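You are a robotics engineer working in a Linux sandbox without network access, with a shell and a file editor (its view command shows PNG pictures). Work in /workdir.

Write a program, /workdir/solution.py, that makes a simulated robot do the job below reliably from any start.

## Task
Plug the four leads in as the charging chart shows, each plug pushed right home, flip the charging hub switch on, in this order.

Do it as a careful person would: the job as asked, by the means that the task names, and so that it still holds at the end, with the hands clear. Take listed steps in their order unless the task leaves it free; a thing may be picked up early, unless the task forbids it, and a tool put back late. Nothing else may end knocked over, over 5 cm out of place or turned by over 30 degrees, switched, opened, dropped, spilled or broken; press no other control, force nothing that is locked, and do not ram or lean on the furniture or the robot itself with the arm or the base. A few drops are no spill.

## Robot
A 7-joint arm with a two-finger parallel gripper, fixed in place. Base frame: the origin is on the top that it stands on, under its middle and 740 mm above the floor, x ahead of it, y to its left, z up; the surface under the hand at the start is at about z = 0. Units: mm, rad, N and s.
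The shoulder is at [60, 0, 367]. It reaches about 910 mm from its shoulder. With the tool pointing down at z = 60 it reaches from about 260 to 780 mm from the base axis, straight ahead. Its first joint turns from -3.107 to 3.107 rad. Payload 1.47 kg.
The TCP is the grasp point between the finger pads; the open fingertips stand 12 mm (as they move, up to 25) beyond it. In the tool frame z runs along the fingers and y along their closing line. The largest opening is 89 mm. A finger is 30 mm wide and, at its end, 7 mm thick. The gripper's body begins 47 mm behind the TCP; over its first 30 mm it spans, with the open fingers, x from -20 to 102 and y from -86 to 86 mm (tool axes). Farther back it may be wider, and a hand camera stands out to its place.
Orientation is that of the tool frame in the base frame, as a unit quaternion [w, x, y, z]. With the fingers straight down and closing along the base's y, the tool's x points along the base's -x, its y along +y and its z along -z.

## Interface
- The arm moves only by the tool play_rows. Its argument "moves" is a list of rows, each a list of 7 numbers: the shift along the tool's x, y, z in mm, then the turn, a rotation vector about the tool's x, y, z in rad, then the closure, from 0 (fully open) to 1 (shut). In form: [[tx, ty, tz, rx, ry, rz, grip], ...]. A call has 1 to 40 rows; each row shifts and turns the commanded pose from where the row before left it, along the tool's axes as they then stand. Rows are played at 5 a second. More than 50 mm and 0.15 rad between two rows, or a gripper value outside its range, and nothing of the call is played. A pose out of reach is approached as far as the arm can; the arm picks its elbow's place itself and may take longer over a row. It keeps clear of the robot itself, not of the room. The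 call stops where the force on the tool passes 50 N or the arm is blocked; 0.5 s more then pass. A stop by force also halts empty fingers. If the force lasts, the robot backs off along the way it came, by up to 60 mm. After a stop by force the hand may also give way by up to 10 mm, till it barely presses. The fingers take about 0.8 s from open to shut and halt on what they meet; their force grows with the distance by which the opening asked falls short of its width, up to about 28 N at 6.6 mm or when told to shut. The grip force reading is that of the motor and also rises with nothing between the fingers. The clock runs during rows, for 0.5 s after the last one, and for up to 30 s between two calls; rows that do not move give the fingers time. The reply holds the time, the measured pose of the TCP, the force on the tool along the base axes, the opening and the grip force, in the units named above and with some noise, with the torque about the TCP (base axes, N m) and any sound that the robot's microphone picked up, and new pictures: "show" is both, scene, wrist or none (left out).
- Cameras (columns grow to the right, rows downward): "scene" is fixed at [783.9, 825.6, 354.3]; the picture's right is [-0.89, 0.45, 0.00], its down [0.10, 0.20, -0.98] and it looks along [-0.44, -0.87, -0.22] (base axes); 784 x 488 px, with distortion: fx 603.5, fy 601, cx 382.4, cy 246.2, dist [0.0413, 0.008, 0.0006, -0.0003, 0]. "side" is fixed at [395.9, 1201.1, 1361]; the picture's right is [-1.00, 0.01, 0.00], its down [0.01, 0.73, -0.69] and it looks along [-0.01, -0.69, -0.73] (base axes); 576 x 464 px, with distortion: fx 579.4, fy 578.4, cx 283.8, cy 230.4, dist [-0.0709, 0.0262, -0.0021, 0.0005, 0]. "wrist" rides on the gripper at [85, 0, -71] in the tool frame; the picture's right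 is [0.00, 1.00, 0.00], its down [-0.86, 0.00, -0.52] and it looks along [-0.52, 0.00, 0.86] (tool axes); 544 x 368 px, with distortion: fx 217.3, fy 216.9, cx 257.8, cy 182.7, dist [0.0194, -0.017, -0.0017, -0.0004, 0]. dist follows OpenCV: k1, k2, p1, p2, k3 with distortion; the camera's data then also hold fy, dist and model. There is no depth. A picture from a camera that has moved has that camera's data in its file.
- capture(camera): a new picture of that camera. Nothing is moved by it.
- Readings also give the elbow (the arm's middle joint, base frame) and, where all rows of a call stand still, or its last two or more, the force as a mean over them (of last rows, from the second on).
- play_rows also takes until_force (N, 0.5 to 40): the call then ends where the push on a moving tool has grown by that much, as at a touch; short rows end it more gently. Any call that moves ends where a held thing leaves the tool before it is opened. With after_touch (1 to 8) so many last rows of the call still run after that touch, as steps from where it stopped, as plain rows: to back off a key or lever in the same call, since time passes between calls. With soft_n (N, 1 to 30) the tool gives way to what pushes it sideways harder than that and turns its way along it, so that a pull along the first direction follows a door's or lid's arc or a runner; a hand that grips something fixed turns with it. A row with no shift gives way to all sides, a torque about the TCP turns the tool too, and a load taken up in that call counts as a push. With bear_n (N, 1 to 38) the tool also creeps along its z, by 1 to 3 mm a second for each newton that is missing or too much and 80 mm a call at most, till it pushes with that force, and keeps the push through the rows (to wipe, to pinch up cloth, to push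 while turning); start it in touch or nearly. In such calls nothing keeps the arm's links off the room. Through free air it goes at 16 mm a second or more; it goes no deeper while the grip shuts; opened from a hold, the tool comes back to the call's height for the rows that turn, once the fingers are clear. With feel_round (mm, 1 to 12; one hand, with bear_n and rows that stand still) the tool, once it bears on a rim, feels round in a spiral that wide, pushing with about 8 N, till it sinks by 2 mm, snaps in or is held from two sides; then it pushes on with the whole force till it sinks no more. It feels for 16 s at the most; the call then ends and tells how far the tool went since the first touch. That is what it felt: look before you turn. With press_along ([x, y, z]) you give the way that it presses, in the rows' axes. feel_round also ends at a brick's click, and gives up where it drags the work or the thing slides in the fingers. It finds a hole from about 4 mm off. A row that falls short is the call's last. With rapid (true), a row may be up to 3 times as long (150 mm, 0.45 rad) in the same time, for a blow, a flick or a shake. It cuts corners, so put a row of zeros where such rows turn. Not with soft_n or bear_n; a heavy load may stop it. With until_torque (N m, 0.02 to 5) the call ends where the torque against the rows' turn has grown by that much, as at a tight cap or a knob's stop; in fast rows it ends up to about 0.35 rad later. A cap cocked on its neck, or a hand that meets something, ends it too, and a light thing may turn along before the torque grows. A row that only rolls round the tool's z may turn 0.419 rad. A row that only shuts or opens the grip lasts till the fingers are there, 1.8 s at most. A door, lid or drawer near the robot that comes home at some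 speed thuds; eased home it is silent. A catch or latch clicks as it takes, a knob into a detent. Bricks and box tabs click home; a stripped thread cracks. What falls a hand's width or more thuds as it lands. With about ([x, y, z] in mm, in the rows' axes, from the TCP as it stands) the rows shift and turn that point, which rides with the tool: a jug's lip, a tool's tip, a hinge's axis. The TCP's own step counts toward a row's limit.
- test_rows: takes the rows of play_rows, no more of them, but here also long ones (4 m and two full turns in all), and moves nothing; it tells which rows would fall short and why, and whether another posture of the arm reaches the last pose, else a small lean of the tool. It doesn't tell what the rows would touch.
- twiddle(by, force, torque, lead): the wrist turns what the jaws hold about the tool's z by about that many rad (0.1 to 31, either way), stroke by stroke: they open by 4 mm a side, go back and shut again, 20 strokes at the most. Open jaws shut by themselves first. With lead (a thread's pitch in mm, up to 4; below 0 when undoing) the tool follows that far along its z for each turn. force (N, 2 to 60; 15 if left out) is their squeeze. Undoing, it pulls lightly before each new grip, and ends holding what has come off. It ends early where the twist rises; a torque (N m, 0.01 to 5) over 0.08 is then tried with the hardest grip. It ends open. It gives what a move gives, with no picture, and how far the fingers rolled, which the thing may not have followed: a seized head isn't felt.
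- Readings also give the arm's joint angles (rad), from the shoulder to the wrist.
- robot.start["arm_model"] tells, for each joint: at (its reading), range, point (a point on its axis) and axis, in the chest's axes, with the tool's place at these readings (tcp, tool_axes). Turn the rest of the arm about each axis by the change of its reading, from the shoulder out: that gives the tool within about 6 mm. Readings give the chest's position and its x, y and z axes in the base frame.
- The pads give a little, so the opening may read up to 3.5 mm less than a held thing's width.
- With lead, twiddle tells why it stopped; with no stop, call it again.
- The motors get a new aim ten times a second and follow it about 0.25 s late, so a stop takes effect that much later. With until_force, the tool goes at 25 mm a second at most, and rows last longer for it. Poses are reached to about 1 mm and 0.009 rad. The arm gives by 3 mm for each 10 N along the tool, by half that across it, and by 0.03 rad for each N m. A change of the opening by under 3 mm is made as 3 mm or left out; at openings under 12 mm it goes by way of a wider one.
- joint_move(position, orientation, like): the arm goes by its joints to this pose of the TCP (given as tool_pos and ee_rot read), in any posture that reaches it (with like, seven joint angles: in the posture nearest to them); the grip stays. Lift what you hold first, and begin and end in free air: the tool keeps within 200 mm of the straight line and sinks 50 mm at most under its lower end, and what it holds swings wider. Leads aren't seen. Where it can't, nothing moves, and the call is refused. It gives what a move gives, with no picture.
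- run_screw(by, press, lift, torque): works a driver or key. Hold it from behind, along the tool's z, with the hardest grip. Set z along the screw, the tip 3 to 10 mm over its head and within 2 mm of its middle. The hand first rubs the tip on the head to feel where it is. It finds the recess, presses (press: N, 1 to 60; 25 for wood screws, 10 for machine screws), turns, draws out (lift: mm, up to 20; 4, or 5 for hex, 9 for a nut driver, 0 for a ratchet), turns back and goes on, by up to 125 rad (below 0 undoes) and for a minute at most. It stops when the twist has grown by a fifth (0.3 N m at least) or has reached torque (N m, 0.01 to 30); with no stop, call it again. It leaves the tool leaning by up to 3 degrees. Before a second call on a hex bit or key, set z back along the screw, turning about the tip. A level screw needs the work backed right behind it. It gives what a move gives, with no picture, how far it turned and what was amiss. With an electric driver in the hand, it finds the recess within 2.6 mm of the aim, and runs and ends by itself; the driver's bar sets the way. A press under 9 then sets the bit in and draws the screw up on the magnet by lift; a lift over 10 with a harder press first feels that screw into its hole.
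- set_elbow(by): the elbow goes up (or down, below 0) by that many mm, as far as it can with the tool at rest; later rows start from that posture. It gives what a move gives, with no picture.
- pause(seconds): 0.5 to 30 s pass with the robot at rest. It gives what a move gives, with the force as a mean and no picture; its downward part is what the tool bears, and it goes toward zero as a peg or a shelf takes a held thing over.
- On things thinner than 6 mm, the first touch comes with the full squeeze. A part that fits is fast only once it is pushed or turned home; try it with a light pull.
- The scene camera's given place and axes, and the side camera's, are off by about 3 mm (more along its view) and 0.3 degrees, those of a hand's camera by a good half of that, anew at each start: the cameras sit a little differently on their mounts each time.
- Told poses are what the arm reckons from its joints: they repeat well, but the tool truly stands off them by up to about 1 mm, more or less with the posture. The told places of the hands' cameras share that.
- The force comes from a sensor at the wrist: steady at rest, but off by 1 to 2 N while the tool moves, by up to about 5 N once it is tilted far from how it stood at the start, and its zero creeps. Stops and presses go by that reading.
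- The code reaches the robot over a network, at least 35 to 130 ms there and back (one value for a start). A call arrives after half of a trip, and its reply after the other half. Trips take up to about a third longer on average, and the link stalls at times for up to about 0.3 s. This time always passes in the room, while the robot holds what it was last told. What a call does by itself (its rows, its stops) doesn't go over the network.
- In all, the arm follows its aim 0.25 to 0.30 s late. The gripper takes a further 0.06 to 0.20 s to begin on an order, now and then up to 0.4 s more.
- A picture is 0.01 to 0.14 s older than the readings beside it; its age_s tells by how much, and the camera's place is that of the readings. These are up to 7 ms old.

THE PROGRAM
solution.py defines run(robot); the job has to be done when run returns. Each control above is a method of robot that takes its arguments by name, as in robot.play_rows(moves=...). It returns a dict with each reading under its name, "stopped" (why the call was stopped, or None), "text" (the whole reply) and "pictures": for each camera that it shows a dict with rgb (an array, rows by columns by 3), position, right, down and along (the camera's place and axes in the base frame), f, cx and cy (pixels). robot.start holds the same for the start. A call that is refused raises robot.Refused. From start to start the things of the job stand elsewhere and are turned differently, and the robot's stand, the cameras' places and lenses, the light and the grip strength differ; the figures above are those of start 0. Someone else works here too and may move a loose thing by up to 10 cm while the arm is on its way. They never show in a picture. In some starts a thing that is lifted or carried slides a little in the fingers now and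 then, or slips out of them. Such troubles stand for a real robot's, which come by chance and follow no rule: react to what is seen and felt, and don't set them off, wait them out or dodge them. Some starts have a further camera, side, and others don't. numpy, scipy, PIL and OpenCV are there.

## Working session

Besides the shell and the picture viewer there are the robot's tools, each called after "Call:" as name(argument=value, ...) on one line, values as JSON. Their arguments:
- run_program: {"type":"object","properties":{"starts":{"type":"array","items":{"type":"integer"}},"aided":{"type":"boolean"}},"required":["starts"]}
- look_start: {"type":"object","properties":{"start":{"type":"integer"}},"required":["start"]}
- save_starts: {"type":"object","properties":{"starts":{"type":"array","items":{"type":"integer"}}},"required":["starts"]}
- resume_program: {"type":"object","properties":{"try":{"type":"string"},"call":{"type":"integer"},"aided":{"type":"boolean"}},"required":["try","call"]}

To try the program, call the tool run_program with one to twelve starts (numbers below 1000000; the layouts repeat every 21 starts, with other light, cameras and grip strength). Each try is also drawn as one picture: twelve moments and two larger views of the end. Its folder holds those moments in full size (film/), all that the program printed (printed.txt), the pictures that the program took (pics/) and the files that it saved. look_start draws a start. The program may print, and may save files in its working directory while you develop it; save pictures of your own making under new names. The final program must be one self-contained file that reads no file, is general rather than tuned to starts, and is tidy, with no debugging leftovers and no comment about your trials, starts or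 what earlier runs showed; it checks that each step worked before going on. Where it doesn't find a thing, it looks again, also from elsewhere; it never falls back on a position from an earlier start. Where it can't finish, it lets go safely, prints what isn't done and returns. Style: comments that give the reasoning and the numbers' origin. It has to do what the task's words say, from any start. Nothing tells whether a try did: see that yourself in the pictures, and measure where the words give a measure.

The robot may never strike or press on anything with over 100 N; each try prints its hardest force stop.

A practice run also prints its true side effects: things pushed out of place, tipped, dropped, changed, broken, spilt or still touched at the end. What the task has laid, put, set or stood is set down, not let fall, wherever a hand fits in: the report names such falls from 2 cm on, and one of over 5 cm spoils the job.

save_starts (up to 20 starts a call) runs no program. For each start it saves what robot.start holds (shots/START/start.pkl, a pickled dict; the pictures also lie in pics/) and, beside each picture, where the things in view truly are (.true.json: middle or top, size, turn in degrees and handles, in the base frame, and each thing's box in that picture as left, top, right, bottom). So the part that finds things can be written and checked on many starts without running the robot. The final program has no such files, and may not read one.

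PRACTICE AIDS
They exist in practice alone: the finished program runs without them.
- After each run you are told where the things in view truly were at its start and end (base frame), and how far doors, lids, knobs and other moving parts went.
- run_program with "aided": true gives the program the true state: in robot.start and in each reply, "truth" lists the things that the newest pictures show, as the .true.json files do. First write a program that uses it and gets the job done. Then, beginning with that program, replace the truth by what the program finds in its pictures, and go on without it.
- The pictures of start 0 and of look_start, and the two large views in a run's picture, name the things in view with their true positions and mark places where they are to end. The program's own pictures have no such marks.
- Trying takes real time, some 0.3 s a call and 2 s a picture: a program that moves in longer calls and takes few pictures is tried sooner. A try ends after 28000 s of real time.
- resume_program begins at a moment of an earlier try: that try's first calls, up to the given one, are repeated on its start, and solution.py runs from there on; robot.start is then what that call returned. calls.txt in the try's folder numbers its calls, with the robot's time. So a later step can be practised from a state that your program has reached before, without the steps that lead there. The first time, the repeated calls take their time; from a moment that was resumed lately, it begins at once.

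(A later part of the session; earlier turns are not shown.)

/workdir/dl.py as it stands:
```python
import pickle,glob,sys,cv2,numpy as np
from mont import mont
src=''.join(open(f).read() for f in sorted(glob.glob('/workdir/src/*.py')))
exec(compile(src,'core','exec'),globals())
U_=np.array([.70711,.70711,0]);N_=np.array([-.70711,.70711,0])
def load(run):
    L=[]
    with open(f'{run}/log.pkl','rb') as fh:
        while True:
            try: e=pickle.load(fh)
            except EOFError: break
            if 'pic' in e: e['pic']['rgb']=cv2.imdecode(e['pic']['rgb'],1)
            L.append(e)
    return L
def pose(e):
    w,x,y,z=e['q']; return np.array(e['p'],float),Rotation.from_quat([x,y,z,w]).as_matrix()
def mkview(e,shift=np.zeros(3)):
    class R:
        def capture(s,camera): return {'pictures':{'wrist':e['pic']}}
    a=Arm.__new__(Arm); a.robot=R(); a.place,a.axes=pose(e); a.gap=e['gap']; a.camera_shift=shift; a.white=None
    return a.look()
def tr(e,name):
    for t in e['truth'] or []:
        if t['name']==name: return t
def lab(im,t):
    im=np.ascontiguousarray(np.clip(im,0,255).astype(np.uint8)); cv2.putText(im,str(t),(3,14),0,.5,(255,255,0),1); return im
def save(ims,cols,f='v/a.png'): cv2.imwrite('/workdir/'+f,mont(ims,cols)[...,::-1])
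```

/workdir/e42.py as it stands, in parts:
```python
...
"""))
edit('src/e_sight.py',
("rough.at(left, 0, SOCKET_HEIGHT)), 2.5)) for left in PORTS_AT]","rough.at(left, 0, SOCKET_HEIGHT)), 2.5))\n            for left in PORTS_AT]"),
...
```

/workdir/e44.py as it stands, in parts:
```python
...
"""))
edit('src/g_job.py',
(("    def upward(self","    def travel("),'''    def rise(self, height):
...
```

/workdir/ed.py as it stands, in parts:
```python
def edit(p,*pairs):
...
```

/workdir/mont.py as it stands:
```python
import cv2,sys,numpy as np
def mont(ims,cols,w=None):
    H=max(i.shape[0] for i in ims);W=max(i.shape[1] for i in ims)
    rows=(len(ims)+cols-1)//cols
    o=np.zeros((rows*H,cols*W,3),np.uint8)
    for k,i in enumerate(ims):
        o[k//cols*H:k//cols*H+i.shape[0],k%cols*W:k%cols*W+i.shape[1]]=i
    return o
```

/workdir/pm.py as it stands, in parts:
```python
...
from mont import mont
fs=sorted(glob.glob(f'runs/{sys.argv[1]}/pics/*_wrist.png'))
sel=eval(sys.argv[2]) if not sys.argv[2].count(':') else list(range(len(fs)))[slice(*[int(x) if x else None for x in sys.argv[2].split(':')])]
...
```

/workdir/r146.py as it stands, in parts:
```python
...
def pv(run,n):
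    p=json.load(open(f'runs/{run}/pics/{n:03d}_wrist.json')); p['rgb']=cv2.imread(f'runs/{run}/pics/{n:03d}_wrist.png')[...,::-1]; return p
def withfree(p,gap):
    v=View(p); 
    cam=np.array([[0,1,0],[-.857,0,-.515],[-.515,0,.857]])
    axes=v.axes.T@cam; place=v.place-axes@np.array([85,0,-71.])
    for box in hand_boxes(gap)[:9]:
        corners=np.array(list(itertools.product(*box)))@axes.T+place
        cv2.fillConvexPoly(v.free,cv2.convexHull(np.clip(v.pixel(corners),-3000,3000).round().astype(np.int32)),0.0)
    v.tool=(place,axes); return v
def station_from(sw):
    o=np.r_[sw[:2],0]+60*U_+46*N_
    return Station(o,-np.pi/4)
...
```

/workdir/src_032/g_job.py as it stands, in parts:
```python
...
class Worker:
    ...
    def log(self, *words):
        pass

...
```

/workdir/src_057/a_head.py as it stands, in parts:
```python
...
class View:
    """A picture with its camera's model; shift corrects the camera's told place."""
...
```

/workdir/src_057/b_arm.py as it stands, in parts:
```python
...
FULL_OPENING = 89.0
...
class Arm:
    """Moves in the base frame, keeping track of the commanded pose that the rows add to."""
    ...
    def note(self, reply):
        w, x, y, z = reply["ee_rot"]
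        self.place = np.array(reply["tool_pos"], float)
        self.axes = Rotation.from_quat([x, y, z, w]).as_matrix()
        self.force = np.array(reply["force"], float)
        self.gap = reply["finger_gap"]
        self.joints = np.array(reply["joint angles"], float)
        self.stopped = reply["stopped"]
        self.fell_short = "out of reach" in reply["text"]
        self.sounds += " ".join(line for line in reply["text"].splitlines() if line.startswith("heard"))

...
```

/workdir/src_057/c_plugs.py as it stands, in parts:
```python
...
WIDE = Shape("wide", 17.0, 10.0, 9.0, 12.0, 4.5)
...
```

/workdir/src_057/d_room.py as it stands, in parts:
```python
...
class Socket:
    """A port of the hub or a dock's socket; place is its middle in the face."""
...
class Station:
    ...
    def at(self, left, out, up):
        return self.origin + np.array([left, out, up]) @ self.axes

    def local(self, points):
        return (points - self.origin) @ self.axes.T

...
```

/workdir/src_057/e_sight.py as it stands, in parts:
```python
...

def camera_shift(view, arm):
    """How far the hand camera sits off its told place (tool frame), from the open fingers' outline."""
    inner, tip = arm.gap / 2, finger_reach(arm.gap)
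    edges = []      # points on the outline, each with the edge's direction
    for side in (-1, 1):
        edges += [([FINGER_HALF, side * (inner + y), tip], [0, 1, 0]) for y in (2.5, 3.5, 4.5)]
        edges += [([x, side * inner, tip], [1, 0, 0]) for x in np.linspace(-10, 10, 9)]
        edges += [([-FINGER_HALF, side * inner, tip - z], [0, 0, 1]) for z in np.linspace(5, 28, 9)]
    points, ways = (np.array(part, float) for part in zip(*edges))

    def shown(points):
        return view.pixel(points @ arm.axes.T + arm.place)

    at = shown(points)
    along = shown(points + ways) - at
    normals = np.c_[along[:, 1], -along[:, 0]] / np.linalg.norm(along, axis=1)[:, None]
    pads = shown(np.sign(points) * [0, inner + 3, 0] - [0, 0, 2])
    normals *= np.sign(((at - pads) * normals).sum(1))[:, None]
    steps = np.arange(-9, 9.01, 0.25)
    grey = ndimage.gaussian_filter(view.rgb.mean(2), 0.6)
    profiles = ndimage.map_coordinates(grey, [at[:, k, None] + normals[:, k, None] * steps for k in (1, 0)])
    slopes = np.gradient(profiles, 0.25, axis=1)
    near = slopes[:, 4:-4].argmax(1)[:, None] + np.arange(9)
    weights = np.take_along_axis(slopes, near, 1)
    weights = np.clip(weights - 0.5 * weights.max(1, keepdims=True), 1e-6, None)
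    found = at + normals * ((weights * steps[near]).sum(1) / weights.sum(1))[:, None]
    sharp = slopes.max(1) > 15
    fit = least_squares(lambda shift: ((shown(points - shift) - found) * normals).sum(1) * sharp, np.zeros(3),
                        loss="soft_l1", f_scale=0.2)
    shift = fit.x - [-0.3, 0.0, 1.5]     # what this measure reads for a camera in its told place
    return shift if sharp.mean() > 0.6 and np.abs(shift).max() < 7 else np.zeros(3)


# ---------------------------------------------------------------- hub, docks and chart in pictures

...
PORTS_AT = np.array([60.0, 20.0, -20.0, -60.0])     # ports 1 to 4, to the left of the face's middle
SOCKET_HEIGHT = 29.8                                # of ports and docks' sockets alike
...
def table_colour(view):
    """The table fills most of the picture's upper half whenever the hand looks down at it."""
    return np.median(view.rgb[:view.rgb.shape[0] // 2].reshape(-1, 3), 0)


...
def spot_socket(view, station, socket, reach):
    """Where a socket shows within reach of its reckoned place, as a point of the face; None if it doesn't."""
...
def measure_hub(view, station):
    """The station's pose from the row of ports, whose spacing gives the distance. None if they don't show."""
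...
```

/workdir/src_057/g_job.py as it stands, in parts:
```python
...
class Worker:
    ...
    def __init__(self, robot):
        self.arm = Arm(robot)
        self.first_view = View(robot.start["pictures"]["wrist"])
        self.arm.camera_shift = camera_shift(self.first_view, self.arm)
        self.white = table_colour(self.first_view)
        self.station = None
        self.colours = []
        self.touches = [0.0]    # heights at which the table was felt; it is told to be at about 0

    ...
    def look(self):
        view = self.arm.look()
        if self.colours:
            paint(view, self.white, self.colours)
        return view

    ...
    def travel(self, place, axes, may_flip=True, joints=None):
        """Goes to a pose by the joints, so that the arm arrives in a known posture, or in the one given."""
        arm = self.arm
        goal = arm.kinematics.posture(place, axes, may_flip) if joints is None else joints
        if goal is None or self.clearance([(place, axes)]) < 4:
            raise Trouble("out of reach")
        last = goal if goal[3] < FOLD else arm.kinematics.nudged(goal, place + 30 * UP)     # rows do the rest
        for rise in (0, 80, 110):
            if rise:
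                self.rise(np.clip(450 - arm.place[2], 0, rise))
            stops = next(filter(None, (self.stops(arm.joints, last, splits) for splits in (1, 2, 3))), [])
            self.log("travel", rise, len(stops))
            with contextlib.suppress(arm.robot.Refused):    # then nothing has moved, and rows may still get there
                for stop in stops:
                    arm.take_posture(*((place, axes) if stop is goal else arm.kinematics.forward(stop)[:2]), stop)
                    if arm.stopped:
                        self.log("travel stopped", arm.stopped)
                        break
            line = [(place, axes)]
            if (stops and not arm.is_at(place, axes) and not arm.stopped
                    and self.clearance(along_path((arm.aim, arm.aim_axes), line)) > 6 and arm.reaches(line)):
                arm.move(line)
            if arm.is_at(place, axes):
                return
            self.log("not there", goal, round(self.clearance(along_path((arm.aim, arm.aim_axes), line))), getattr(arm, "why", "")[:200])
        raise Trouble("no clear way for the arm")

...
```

```bash
cd /workdir; cat runs/057_start320/pics/004_wrist.json; echo; head -8 runs/057_start320/calls.txt | cut -c1-200; cat r146.py | head -40
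```

```text
{"position": [386.4, 311.0, 114.8], "right": [0.681, 0.7323, -0.0019], "down": [0.3714, -0.3431, 0.8628], "along": [0.6312, -0.5883, -0.5056], "f": 217.3, "cx": 257.8, "cy": 182.7, "fy": 216.9, "dist": [0.0194, -0.017, -0.0017, -0.0004, 0], "model": "radial", "age_s": 0.027}
1 0.1 s capture
2 2.3 s joint_move
3 4.2 s joint_move
4 4.2 s capture
5 7.0 s joint_move
6 7.0 s capture
7 10.0 s joint_move
8 10.1 s capture
from dl import *
import json
def pv(run,n):
    p=json.load(open(f'runs/{run}/pics/{n:03d}_wrist.json')); p['rgb']=cv2.imread(f'runs/{run}/pics/{n:03d}_wrist.png')[...,::-1]; return p
def withfree(p,gap):
    v=View(p); 
    cam=np.array([[0,1,0],[-.857,0,-.515],[-.515,0,.857]])
    axes=v.axes.T@cam; place=v.place-axes@np.array([85,0,-71.])
    for box in hand_boxes(gap)[:9]:
        corners=np.array(list(itertools.product(*box)))@axes.T+place
        cv2.fillConvexPoly(v.free,cv2.convexHull(np.clip(v.pixel(corners),-3000,3000).round().astype(np.int32)),0.0)
    v.tool=(place,axes); return v
def station_from(sw):
    o=np.r_[sw[:2],0]+60*U_+46*N_
    return Station(o,-np.pi/4)
if __name__=='__main__':
    run='045_start146'
    fs=sorted(glob.glob(f'runs/{run}/pics/*_wrist.png')); ns=[int(f.split('/')[-1][:3]) for f in fs]
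    white=table_colour(View(pv(run,ns[0])))
    for n in ns[:6]:
        rows=read_chart(withfree(pv(run,n),89),white)
        if rows: break
    colours=[c for c,_ in rows]
    st=station_from(np.array([486,65.]))
    w=Worker.__new__(Worker); w.station=st; w.log=lambda *a: print(*a)
    v=withfree(pv(run,787),23); paint(v,white,colours)
    s=Socket('face',NARROW,st.at(-335,0,29.8)); s.colour=2
    print(v.pixel(s.place)); print(w.stands_out(s,v))
```

```bash
cd /workdir; cat dl.py; cat > h320.py <<'E'
from r146 import *
import pickle,types
S=pickle.load(open('shots/320/start.pkl','rb'))
rb=types.SimpleNamespace(start=S); a=Arm(rb); v0=View(S['pictures']['wrist'])
sh=camera_shift(v0,a); print('shift',sh)
T=station_from(np.array([486.5,136.]))
import dl
LS=dl.least_squares
for n in (4,7,9,15,18,20):
    p=pv('057_start320',n); v=withfree(p,89); v.place=v.place+v.tool[1]@sh
    seen=[spot_socket(v,T,Socket('',WIDE,T.at(l,0,SOCKET_HEIGHT)),9) for l in PORTS_AT]
    print(n,[None if s is None else (T.local(s)-[l,0,SOCKET_HEIGHT]).round(1).tolist() for s,l in zip(seen,PORTS_AT)])
    g=measure_hub.__globals__
    def ls(*A,**K):
        f=LS(*A,**K); print('   fit',T.local(f.x[:3]).round(1),np.degrees(f.x[3]).round(2),f.fun.round(2)); return f
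    g['least_squares']=ls
    print('  ->',measure_hub(v,T) is not None); g['least_squares']=LS
E
python3 h320.py
```

```text
import pickle,glob,sys,cv2,numpy as np
from mont import mont
src=''.join(open(f).read() for f in sorted(glob.glob('/workdir/src/*.py')))
exec(compile(src,'core','exec'),globals())
U_=np.array([.70711,.70711,0]);N_=np.array([-.70711,.70711,0])
def load(run):
    L=[]
    with open(f'{run}/log.pkl','rb') as fh:
        while True:
            try: e=pickle.load(fh)
            except EOFError: break
            if 'pic' in e: e['pic']['rgb']=cv2.imdecode(e['pic']['rgb'],1)
            L.append(e)
    return L
def pose(e):
    w,x,y,z=e['q']; return np.array(e['p'],float),Rotation.from_quat([x,y,z,w]).as_matrix()
def mkview(e,shift=np.zeros(3)):
    class R:
        def capture(s,camera): return {'pictures':{'wrist':e['pic']}}
    a=Arm.__new__(Arm); a.robot=R(); a.place,a.axes=pose(e); a.gap=e['gap']; a.camera_shift=shift; a.white=None
    return a.look()
def tr(e,name):
    for t in e['truth'] or []:
        if t['name']==name: return t
def lab(im,t):
    im=np.ascontiguousarray(np.clip(im,0,255).astype(np.uint8)); cv2.putText(im,str(t),(3,14),0,.5,(255,255,0),1); return im
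def save(ims,cols,f='v/a.png'): cv2.imwrite('/workdir/'+f,mont(ims,cols)[...,::-1])
shift [-1.9725486  -1.00915703 -5.37304222]
4 [[2.3, -0.0, 6.5], [1.0, -0.0, 6.5], [-0.5, 0.0, 6.5], [-1.8, -0.0, 6.5]]
  -> False
7 [[1.0, -0.0, 7.0], [-0.5, -0.0, 7.0], [-2.0, 0.0, 7.0], [-3.5, 0.0, 7.0]]
   fit [ 5.2  8.1 -5.5] -43.36 [-0.13  0.01  1.25 -0.19 -0.25  0.23 -0.04  0.03 -1.64]
  -> False
9 [[4.8, -0.0, 5.2], [3.3, -0.0, 5.5], [1.5, 0.0, 5.5], [0.2, 0.0, 5.7]]
   fit [0.4 4.5 8.8] -44.65 [-0.2  -0.14  0.16  0.06  0.03 -0.01  2.65]
  -> False
15 [[2.5, 0.0, 6.7], [1.2, 0.0, 6.7], [-0.2, -0.0, 6.7], [-1.5, 0.0, 6.7]]
   fit [0.1 4.4 9.1] -44.98 [-0.04 -0.04 -0.11 -0.03  0.15 -0.01  2.74]
  -> False
18 [[0.5, 0.0, 6.5], [-1.0, -0.0, 6.5], [-2.5, 0.0, 6.7], [-4.0, 0.0, 6.7]]
  -> False
20 [[4.8, -0.0, 5.0], [3.3, -0.0, 5.0], [1.5, 0.0, 5.0], [-0.2, -0.0, 5.2]]
   fit [0.1 4.7 8.6] -44.9 [-0.05 -0.09 -0.12 -0.03  0.18  0.04  2.59]
  -> False
```

```bash
cd /workdir; cat > h321.py <<'E'
from r146 import *
import pickle,types,inspect
code=open('src/e_sight.py').read()
code=code[code.index('def camera_shift'):code.index('# ---------------------------------------------------------------- hub')].replace('    return shift if','    return shift,at,found,sharp,fit,normals\n    return shift if')
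exec(code)
S=pickle.load(open('shots/320/start.pkl','rb'))
rb=types.SimpleNamespace(start=S); a=Arm(rb); v0=View(S['pictures']['wrist'])
print(S['finger_gap'],S['tool_pos'],S['ee_rot'],{k:v for k,v in S['pictures']['wrist'].items() if k!='rgb'})
print(a.axes.T@(v0.place-a.place))
sh,at,found,sharp,fit,nr=camera_shift(v0,a); print(sh); print(((found-at)*nr).sum(1).round(1).reshape(2,-1)); print(fit.fun.round(1).reshape(2,-1))
k=5; im=cv2.resize(v0.rgb[200:368,90:440].astype(np.uint8),None,fx=k,fy=k,interpolation=cv2.INTER_CUBIC)
for p,q in zip(at,found):
    cv2.circle(im,tuple(((p-[90,200]+.5)*k).astype(int)),2,(255,0,0),-1); cv2.circle(im,tuple(((q-[90,200]+.5)*k).astype(int)),2,(0,255,0),-1)
cv2.imwrite('v/a.png',im[...,::-1])
R=[]
for f in sorted(glob.glob('shots/*/start.pkl')):
    S=pickle.load(open(f,'rb')); a=Arm(types.SimpleNamespace(start=S)); r=camera_shift(View(S['pictures']['wrist']),a)
    R.append(r[0]); 
    if np.abs(r[0]).max()>3.5: print(f,r[0].round(1),r[3].mean().round(2),np.abs(r[4].fun).mean().round(2))
R=np.array(R); print(len(R),R.mean(0),R.std(0),np.corrcoef(R.T).round(2))
E
python3 h321.py
```

```text
88.8 [374.9, 113.2, 379.9] [0.0, -0.001, 1.0, 0.0] {'position': array([290.4, 112.8, 450.2]), 'right': array([-7.e-04,  1.e+00,  2.e-04]), 'down': array([8.563e-01, 4.000e-04, 5.166e-01]), 'along': array([ 5.166e-01,  5.000e-04, -8.563e-01]), 'f': 217.3, 'cx': 257.8, 'cy': 182.7, 'fy': 216.9, 'dist': array([ 0.0194, -0.017 , -0.0017, -0.0004,  0.    ]), 'model': 'radial', 'age_s': 0.039}
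[ 84.500631    -0.23099937 -70.3       ]
[-1.9725486  -1.00915703 -5.37304222]
[[ 8.5 -8.5 -8.3 -1.7  1.7  5.5  8.5 -6.1 -6.1 -6.1 -6.2 -8.7 -1.3 -0.1
   0.   0.2  0.1  0.   0.1  0.1  0.2]
 [ 1.1 -4.8 -6.5  3.9  2.8  4.5  7.5  8.6  7.8  4.9  2.  -4.1 -5.8 -3.8
  -3.6 -3.7 -3.8 -3.9 -4.  -4.  -4.1]]
[[-0.   0.  16.8  7.   3.6 -0.1 -3.   0.   0.   0.   0.  14.5  1.3  0.1
  -0.  -0.2 -0.1 -0.  -0.1 -0.1 -0.2]
 [ 0.   0.   0.  -2.1 -1.  -0.  -0.  -0.  -5.8 -0.  -0.   0.   2.4  0.3
   0.   0.   0.   0.1  0.1 -0.   0. ]]
shots/11/start.pkl [-2.7 -1.6  4. ] 0.98 0.46
shots/320/start.pkl [-2.  -1.  -5.4] 0.67 1.41
shots/35/start.pkl [-2.8 -1.2  5.2] 0.9 1.41
41 [-0.06420228 -0.00284073 -0.12598342] [1.28354918 1.06435684 1.9784506 ] [[ 1.    0.35 -0.32]
 [ 0.35  1.   -0.24]
 [-0.32 -0.24  1.  ]]
```

View /workdir/v/a.png

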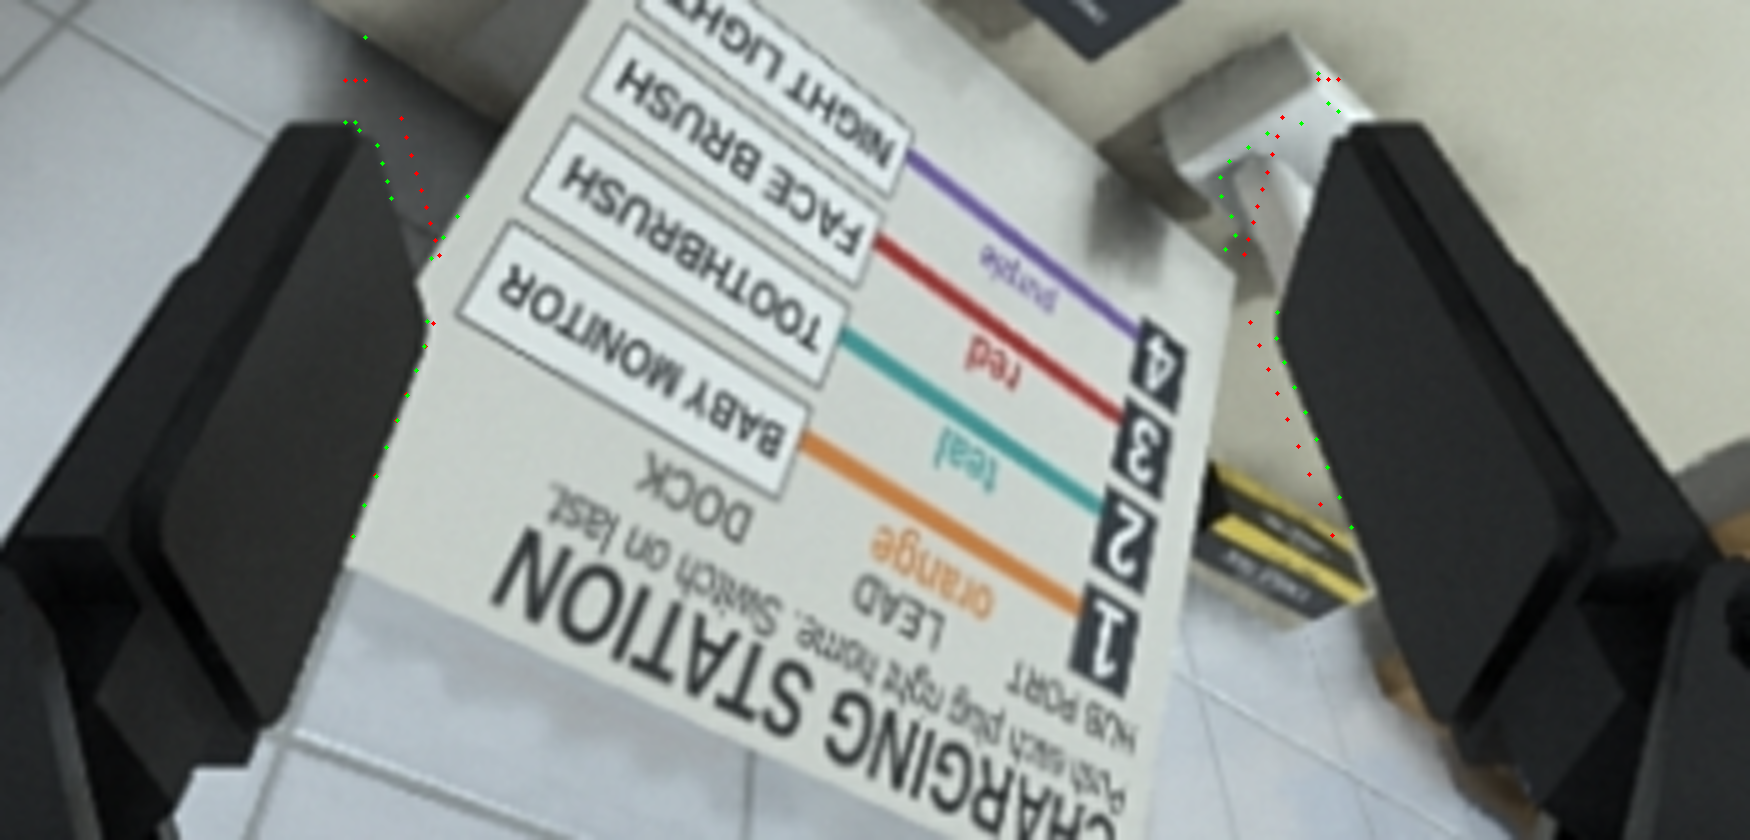

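```bash
cd /workdir; python3 - <<'E'
from ed import edit
s=open('src/e_sight.py').read()
a=s.index("    steps = np.arange(-9, 9.01, 0.25)"); b=s.index("# ---------------------------------------------------------------- hub, docks")
new='''    steps = np.arange(-24, 24.01, 0.25)
    grey = ndimage.gaussian_filter(view.rgb.mean(2), 0.6)
    profiles = ndimage.map_coordinates(grey, [at[:, k, None] + normals[:, k, None] * steps for k in (1, 0)], mode="nearest")
    slopes = np.gradient(profiles, 0.25, axis=1)

    # First the whole outline is placed, to half a mm, since edges in the room may lie nearer than the fingers' own.
    # The fingers are black: only a rise from darker than the table counts.
    darkness = np.log(np.clip(profiles, 20, 0.8 * table_colour(view).mean()))
    rises = np.clip(ndimage.gaussian_filter1d(darkness, 4, axis=1, order=1), 0, None) ** 0.5
    pixels_per_mm = np.array([((shown(points - way) - at) * normals).sum(1) for way in np.eye(3)])
    trials = np.array(list(itertools.product(np.arange(-7, 7.1, 0.5), np.arange(-5, 5.1, 0.5), np.arange(-7, 10.1, 0.5))))
    places = np.clip(np.searchsorted(steps, trials @ pixels_per_mm), 12, len(steps) - 13)
    best = rises[np.arange(len(at)), places].sum(1).argmax()

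    window = places[best][:, None] + np.arange(-8, 9)
    near = window[:, :1] + np.take_along_axis(slopes, window, 1).argmax(1)[:, None] + np.arange(-4, 5)
    weights = np.take_along_axis(slopes, near, 1)
    sharp = weights.max(1) > 12
    weights = np.clip(weights - 0.5 * weights.max(1, keepdims=True), 1e-6, None)
    found = at + normals * ((weights * steps[near]).sum(1) / weights.sum(1))[:, None]
    fit = least_squares(lambda shift: ((shown(points - shift) - found) * normals).sum(1) * sharp, trials[best],
                        loss="soft_l1", f_scale=0.2)
    agree = sharp & (np.abs(fit.fun) < 0.6)
    self.agree = agree.mean()   #D
    return fit.x - [-0.3, 0.0, 1.5] if agree.mean() > 0.5 else None     # less what it reads for a camera in its told place


'''
open('src/e_sight.py','w').write(s[:a]+new+s[b:])
E
cat > h322.py <<'E'
from r146 import *
import pickle,types,os,dl
self=types.SimpleNamespace(); camera_shift.__globals__['self']=self
old={}; exec(''.join(open(f).read() for f in sorted(glob.glob('src_057/*.py'))),old)
cam=None
S=pickle.load(open('shots/320/start.pkl','rb')); a=Arm(types.SimpleNamespace(start=S)); v0=View(S['pictures']['wrist'])
CAM=v0.axes@a.axes; OFF=a.axes.T@(v0.place-a.place)
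def fake(v):
    ax=v.axes.T@CAM; return types.SimpleNamespace(gap=88.8,axes=ax,place=v.place-ax@OFF)
rows=[]
for d in sorted(glob.glob('runs/0[345]*_start*')):
    if d[5:8] not in('030','033','036','044','045','046','055','057'): continue
    fs=sorted(glob.glob(d+'/pics/*_wrist.png'))[:6]
    if len(fs)<6: continue
    vs=[View(pv(d[5:],int(f.split('/')[-1][:3]))) for f in fs]
    o=old['camera_shift'](vs[0],fake(vs[0]))
    ns=[]; ag=[]
    for v in vs:
        r=camera_shift(v,fake(v)); ns.append(np.full(3,np.nan) if r is None else r); ag.append(self.agree)
    ns=np.array(ns); m=np.nanmedian(ns,0)
    rows.append((d,o,ns,m,ag))
    if np.abs(o-m).max()>.5 or not np.abs(ns[:2]-m).max()<.5: print(d[5:],'old',o.round(1),'new',ns[0].round(1),ns[1].round(1),'median',m.round(1),np.round(ag,2))
print(len(rows)); E_=np.array([r[2]-r[3] for r in rows]); print('nan',np.isnan(E_[...,0]).mean(0)); print(np.nanstd(E_,0).round(2)); print(np.nanmax(np.abs(E_),0).round(2))
print('old-new',np.median([r[1]-r[2][0] for r in rows if np.isfinite(r[2][0][0])],0),'mean',np.mean([r[3] for r in rows],0),np.std([r[3] for r in rows],0))
E
time python3 h322.py
```

```text
030_start78 old [1.6 2.2 2.4] new [1.5 2.2 2.4] [1.5 2.2 2.4] median [0.9 2.2 2.5] [0.6  0.55 0.69 0.69 0.79 0.76]
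057_start316 old [ 1.6 -0.1  2.3] new [-1.3  1.3  5.6] [-1.2  1.3  5.6] median [-1.6  1.3  5.5] [0.69 0.69 0.74 0.69 0.76 0.71]
057_start320 old [-2.  -1.  -5.4] new [-1.7 -0.9  6.7] [-1.6 -0.9  6.7] median [-1.7 -1.   6.5] [0.62 0.62 0.74 0.67 0.71 0.81]
80
nan [0. 0. 0. 0. 0. 0.]
[[0.11 0.03 0.08]
 [0.11 0.03 0.08]
 [0.16 0.03 0.07]
 [0.09 0.03 0.08]
 [0.13 0.03 0.05]
 [0.09 0.03 0.04]]
[[0.61 0.1  0.4 ]
 [0.6  0.1  0.39]
 [0.53 0.09 0.32]
 [0.29 0.08 0.26]
 [0.46 0.12 0.2 ]
 [0.43 0.11 0.19]]
old-new [ 0.00133476 -0.00176039 -0.01927185] mean [0.04077831 0.28309011 1.23172532] [1.0734765  1.09408269 1.94935218]
real	0m20.141s
user	0m37.738s
sys	0m0.901s
```

```bash
cd /workdir; python3 - <<'E'
from ed import edit
edit('src/e_sight.py',
('''    """How far the hand camera sits off its told place (tool frame), from the open fingers' outline."""''',
 '''    """How far the hand camera sits off its told place (tool frame), from the open fingers' outline; None if unclear."""'''),
("""    trials = np.array(list(itertools.product(np.arange(-7, 7.1, 0.5), np.arange(-5, 5.1, 0.5), np.arange(-7, 10.1, 0.5))))
""","""    trials = 0.5 * np.array(list(itertools.product(range(-14, 15), range(-12, 13), range(-16, 25))))
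"""),
("""    agree = sharp & (np.abs(fit.fun) < 0.6)
    self.agree = agree.mean()   #D
    return fit.x - [-0.3, 0.0, 1.5] if agree.mean() > 0.5 else None     # less what it reads for a camera in its told place
""","""    self.agree = np.mean(sharp & (np.abs(fit.fun) < 1))
    if np.mean(sharp & (np.abs(fit.fun) < 1)) < 0.6:
        return None
    return fit.x - [-0.3, 0.0, 1.5]     # less what this measure reads for a camera in its told place
"""))
edit('src/g_job.py',
("""        self.first_view = View(robot.start["pictures"]["wrist"])
        self.arm.camera_shift = camera_shift(self.first_view, self.arm)
        self.white = table_colour(self.first_view)
""","""        self.white = table_colour(View(robot.start["pictures"]["wrist"]))
"""),
("""        view = self.arm.look()
        if self.colours:
""","""        arm = self.arm
        view = arm.look()
        if not arm.camera_shift.any() and arm.opening == FULL_OPENING:      # tried on each picture till one is clear
            shift = camera_shift(view, arm)
            if shift is not None:
                arm.camera_shift, view.place = shift, view.place + arm.axes @ shift
        if self.colours:
"""))
E
grep -n first_view src/*.py dev_*.py; sed -i 's/^print(len(rows));/print(np.percentile([r[4] for r in rows],[0,1,5,50],axis=0).round(2)); print(len(rows));/' h322.py; python3 h322.py; sed -i '/self.agree = /d' src/e_sight.py; ls runs/057_start314/pics/*_wrist.png | wc -l; grep -n -iE 'stop|limit' runs/057_start314/calls.txt | head; head -c 600 runs/057_start314/calls.txt
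```

```text
030_start78 old [1.6 2.2 2.4] new [1.5 2.2 2.4] [1.5 2.2 2.4] median [0.9 2.2 2.5] [0.76 0.74 0.71 0.86 0.83 0.76]
057_start316 old [ 1.6 -0.1  2.3] new [-1.3  1.3  5.6] [-1.2  1.3  5.6] median [-1.6  1.3  5.5] [0.81 0.81 0.81 0.76 0.83 0.79]
057_start320 old [-2.  -1.  -5.4] new [-1.7 -0.9  6.7] [-1.6 -0.9  6.7] median [-1.7 -1.   6.5] [0.69 0.67 0.76 0.71 0.71 0.83]
[[0.69 0.67 0.62 0.67 0.71 0.6 ]
 [0.69 0.69 0.62 0.69 0.77 0.65]
 [0.69 0.69 0.69 0.76 0.81 0.74]
 [0.89 0.89 0.79 0.88 0.9  0.89]]
80
nan [0.     0.     0.     0.     0.     0.0125]
[[0.11 0.03 0.08]
 [0.11 0.03 0.08]
 [0.16 0.03 0.07]
 [0.09 0.03 0.08]
 [0.13 0.03 0.05]
 [0.09 0.03 0.04]]
[[0.61 0.1  0.4 ]
 [0.6  0.1  0.39]
 [0.53 0.09 0.32]
 [0.29 0.08 0.26]
 [0.46 0.12 0.2 ]
 [0.32 0.09 0.19]]
old-new [ 0.00133476 -0.00176039 -0.01927185] mean [0.0406594  0.28307257 1.23206942] [1.07351892 1.09406353 1.94945631]
352
1 0.1 s capture
2 2.6 s joint_move
3 4.3 s joint_move
4 5.9 s joint_move
5 6.0 s capture
6 8.5 s joint_move
7 8.5 s capture
8 11.5 s joint_move
9 12.7 s joint_move
10 12.8 s capture
11 14.7 s joint_move
12 16.2 s joint_move
13 16.2 s capture
14 18.8 s joint_move
15 20.1 s joint_move
16 21.6 s joint_move
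17 21.6 s test_rows
18 23.6 s play_rows
19 23.6 s capture
20 25.9 s play_rows
21 27.5 s joint_move
22 28.9 s joint_move
23 28.9 s capture
24 32.5 s joint_move
25 32.5 s capture
26 32.9 s test_rows
27 33.8 s play_rows
28 33.9 s capture
29 34.0 s test_rows
30 36.1 s play_rows
31 36.2 s capture
32
```

View /workdir/runs/057_start314/film.png

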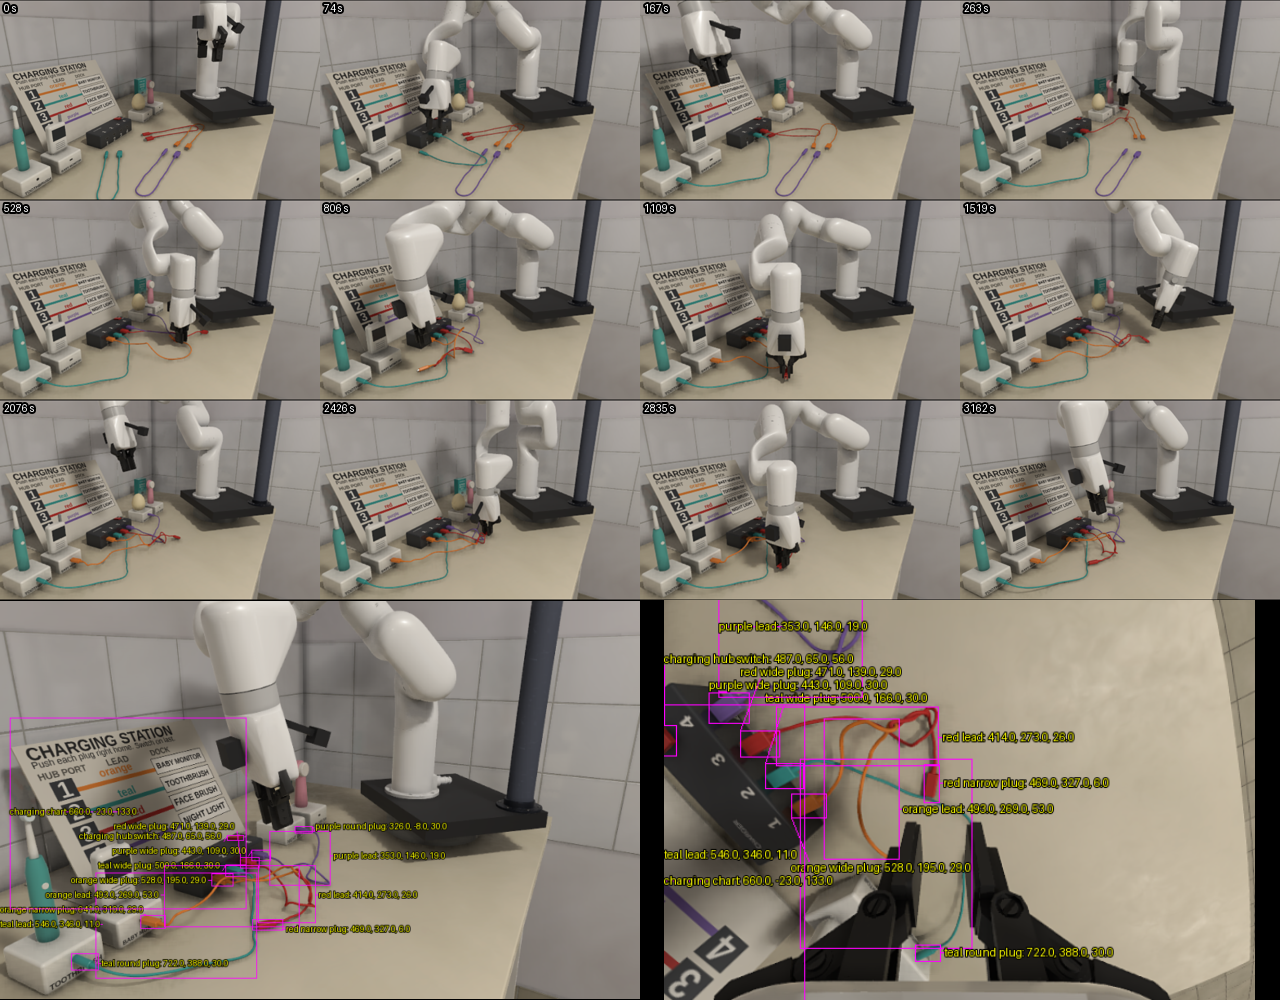

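```bash
cd /workdir; sed -i 's/np.mean(sharp \& (np.abs(fit.fun) < 1)) < 0.6:/np.mean(sharp \& (np.abs(fit.fun) < 1)) < 0.55:      # a right fit has 0.6 or more of its points within a pixel/' src/e_sight.py; grep -E 'next|under|lay |draw|route|finish|TROUBLE|top' runs/055_start209/dev.txt | cut -c1-150 | sed -n 1,40p; python3 - <<'E'
import glob,json
fs=sorted(glob.glob('/workdir/runs/057_start314/pics/*_wrist.png'),key=lambda f:int(f.split('/')[-1].split('_')[0]))
T={int(l.split()[0]):float(l.split()[1]) for l in open('/workdir/runs/057_start314/calls.txt')}
o=[]
for f in fs[:130]:
    n=int(f.split('/')[-1].split('_')[0]); z=json.load(open(f[:-3]+'json'))['position'][2]
    if z>380: o.append((n,T.get(n)))
print(o)
E
```

```text
  19   25.3 next port2 {'port1': 119, 'baby': 150, 'port2': 11, 'tooth': 41, 'port3': 27, 'face': 57, 'port4': 111, 'night': 141}
  21   29.3 pic 6 top
  21   29.3 top <teal wide [94. 81.] yaw -100 mis 0.02 | err [ 0.6 -0.1  0. ] tilt 90 z [0.0, 10.0]>
  30   35.0 route 55.08 0.0 10 [0.0 0.0 0.0]
  39   47.0 route 55.08 0.0 10 [0.0 0.0 0.0]
  52   64.0 finish port2 True
  57   69.1 next tooth {'port1': 120, 'baby': 149, 'tooth': -178, 'port3': 27, 'face': 57, 'port4': 111, 'night': 141}
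  59   73.5 pic 13 top
  59   73.5 top <teal round [115.  31.] yaw -54 mis 0.02 | err [ 1.4 -0.9 -0.5] tilt 90 z [0.0, 11.0]>
  72   81.9 route 9.35 0.25 10 [0.0 0.0 0.0]
  86   96.2 route 9.28 0.25 10 [0.0 0.0 0.0]
 129  148.9 finish tooth True
 135  156.8 next port3 {'port1': 119, 'baby': 151, 'port3': 27, 'face': 57, 'port4': 111, 'night': 141}
 137  160.6 pic 20 top
 137  160.6 top <red wide [-55. 109.] yaw 15 mis 0.02 | err [-0.4 -0.1  0. ] tilt 90 z [0.0, 10.0]>
 147  167.6 route -60.55 0.0 10 [0.0 0.0 0.0]
 156  179.5 route -60.83 0.0 10 [0.0 0.0 0.0]
 168  194.9 finish port3 True
 179  210.9 next face {'port1': 117, 'baby': 147, 'face': -178, 'port4': 111, 'night': 141}
 181  214.1 pic 30 top
 181  214.1 top <red narrow [-45.  28.] yaw 24 mis 0.04 | err [-0.  -0.2 -0.3] tilt 90 z [0.0, 9.0]>
 184  215.9 lay out 9.958133 14 27.0
 193  229.3 draw out
 196  234.2 lay down [91.9 92.0 0.0] 0.78 0.0 103
 204  249.6 next face {'port1': 118, 'baby': 148, 'face': -111, 'port4': 111, 'night': 141}
 208  257.2 pic 33 top
 208  257.2 top <red narrow [  6. 145.] yaw 70 mis 0.02 | err [-0.4  1.  -1.5] tilt 85 z [-1.0, 13.0]>
 233  264.0 route -115.06 -0.0 3 [0.0 0.0 0.0]
 236  264.0 route -115.06 -0.0 6 [0.0 0.0 0.0]
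 252  288.4 route -115.28 -0.0 6 [0.0 0.0 0.0]
 263  319.0 HARD play_rows stopped in row 2: it sank and bears again, or is held from two sides; the commanded pose is now the measured o
 269  324.3 finish face True
 277  338.7 next port4 {'port1': 114, 'baby': 144, 'port4': 111, 'night': 141}
 279  343.8 pic 40 top
 279  343.8 top <purple wide [  3. 250.] yaw -129 mis 0.02 | err [1.1 0.5 0.2] tilt 90 z [0.0, 10.0]>
 288  349.8 route 84.14 0.0 10 [0.0 0.0 0.0]
 299  363.4 route 83.98 0.0 10 [0.0 0.0 0.0]
 312  385.5 finish port4 True
 317  390.7 next night {'port1': 113, 'baby': 143, 'night': -99}
 319  396.6 pic 47 top
[(0, None), (1, 0.1), (6, 8.5), (27, 33.8), (71, 81.8), (126, 141.4), (168, 195.7), (170, 197.9), (173, 200.9), (175, 205.6), (200, 219.2), (279, 310.7), (319, 361.0), (361, 421.6), (393, 474.7), (423, 515.7), (463, 576.1), (494, 619.2), (511, 640.2), (537, 685.6), (539, 685.8), (542, 690.8), (544, 694.1), (546, 696.6), (548, 700.0), (577, 746.2), (579, 746.9), (581, 747.2), (611, 761.8), (664, 828.2), (690, 893.3), (737, 954.7), (835, 1081.3), (862, 1123.0)]
```

```bash
cd /workdir; cat > pn.py <<'E'
# usage: pn.py RUNDIR n1,n2,... cols scale : pictures by file number (a:b = all in that range)
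import sys,glob,cv2,json,numpy as np
from mont import mont
fs={int(f.split('/')[-1].split('_')[0]):f for f in glob.glob(f'runs/{sys.argv[1]}/pics/*_wrist.png')}
sel=[]
for p in sys.argv[2].split(','):
    if ':' in p: a,b=map(int,p.split(':')); sel+=[n for n in sorted(fs) if a<=n<=b]
    else: sel.append(int(p))
k=float(sys.argv[4]); ims=[]
for i in sel:
    im=cv2.resize(cv2.imread(fs[i]),None,fx=k,fy=k,interpolation=cv2.INTER_AREA if k<1 else cv2.INTER_CUBIC)
    cv2.putText(im,str(i),(3,14),0,.5,(0,255,255),1); ims.append(im)
cv2.imwrite('v/a.png',mont(ims,int(sys.argv[3]))); print(sel)
E
python3 pn.py 057_start314 126,128:131,168,175:282 4 0.8
```

```text
[126, 129, 168, 175, 177, 180, 200, 204, 208, 212, 215, 250, 258, 279, 281]
```

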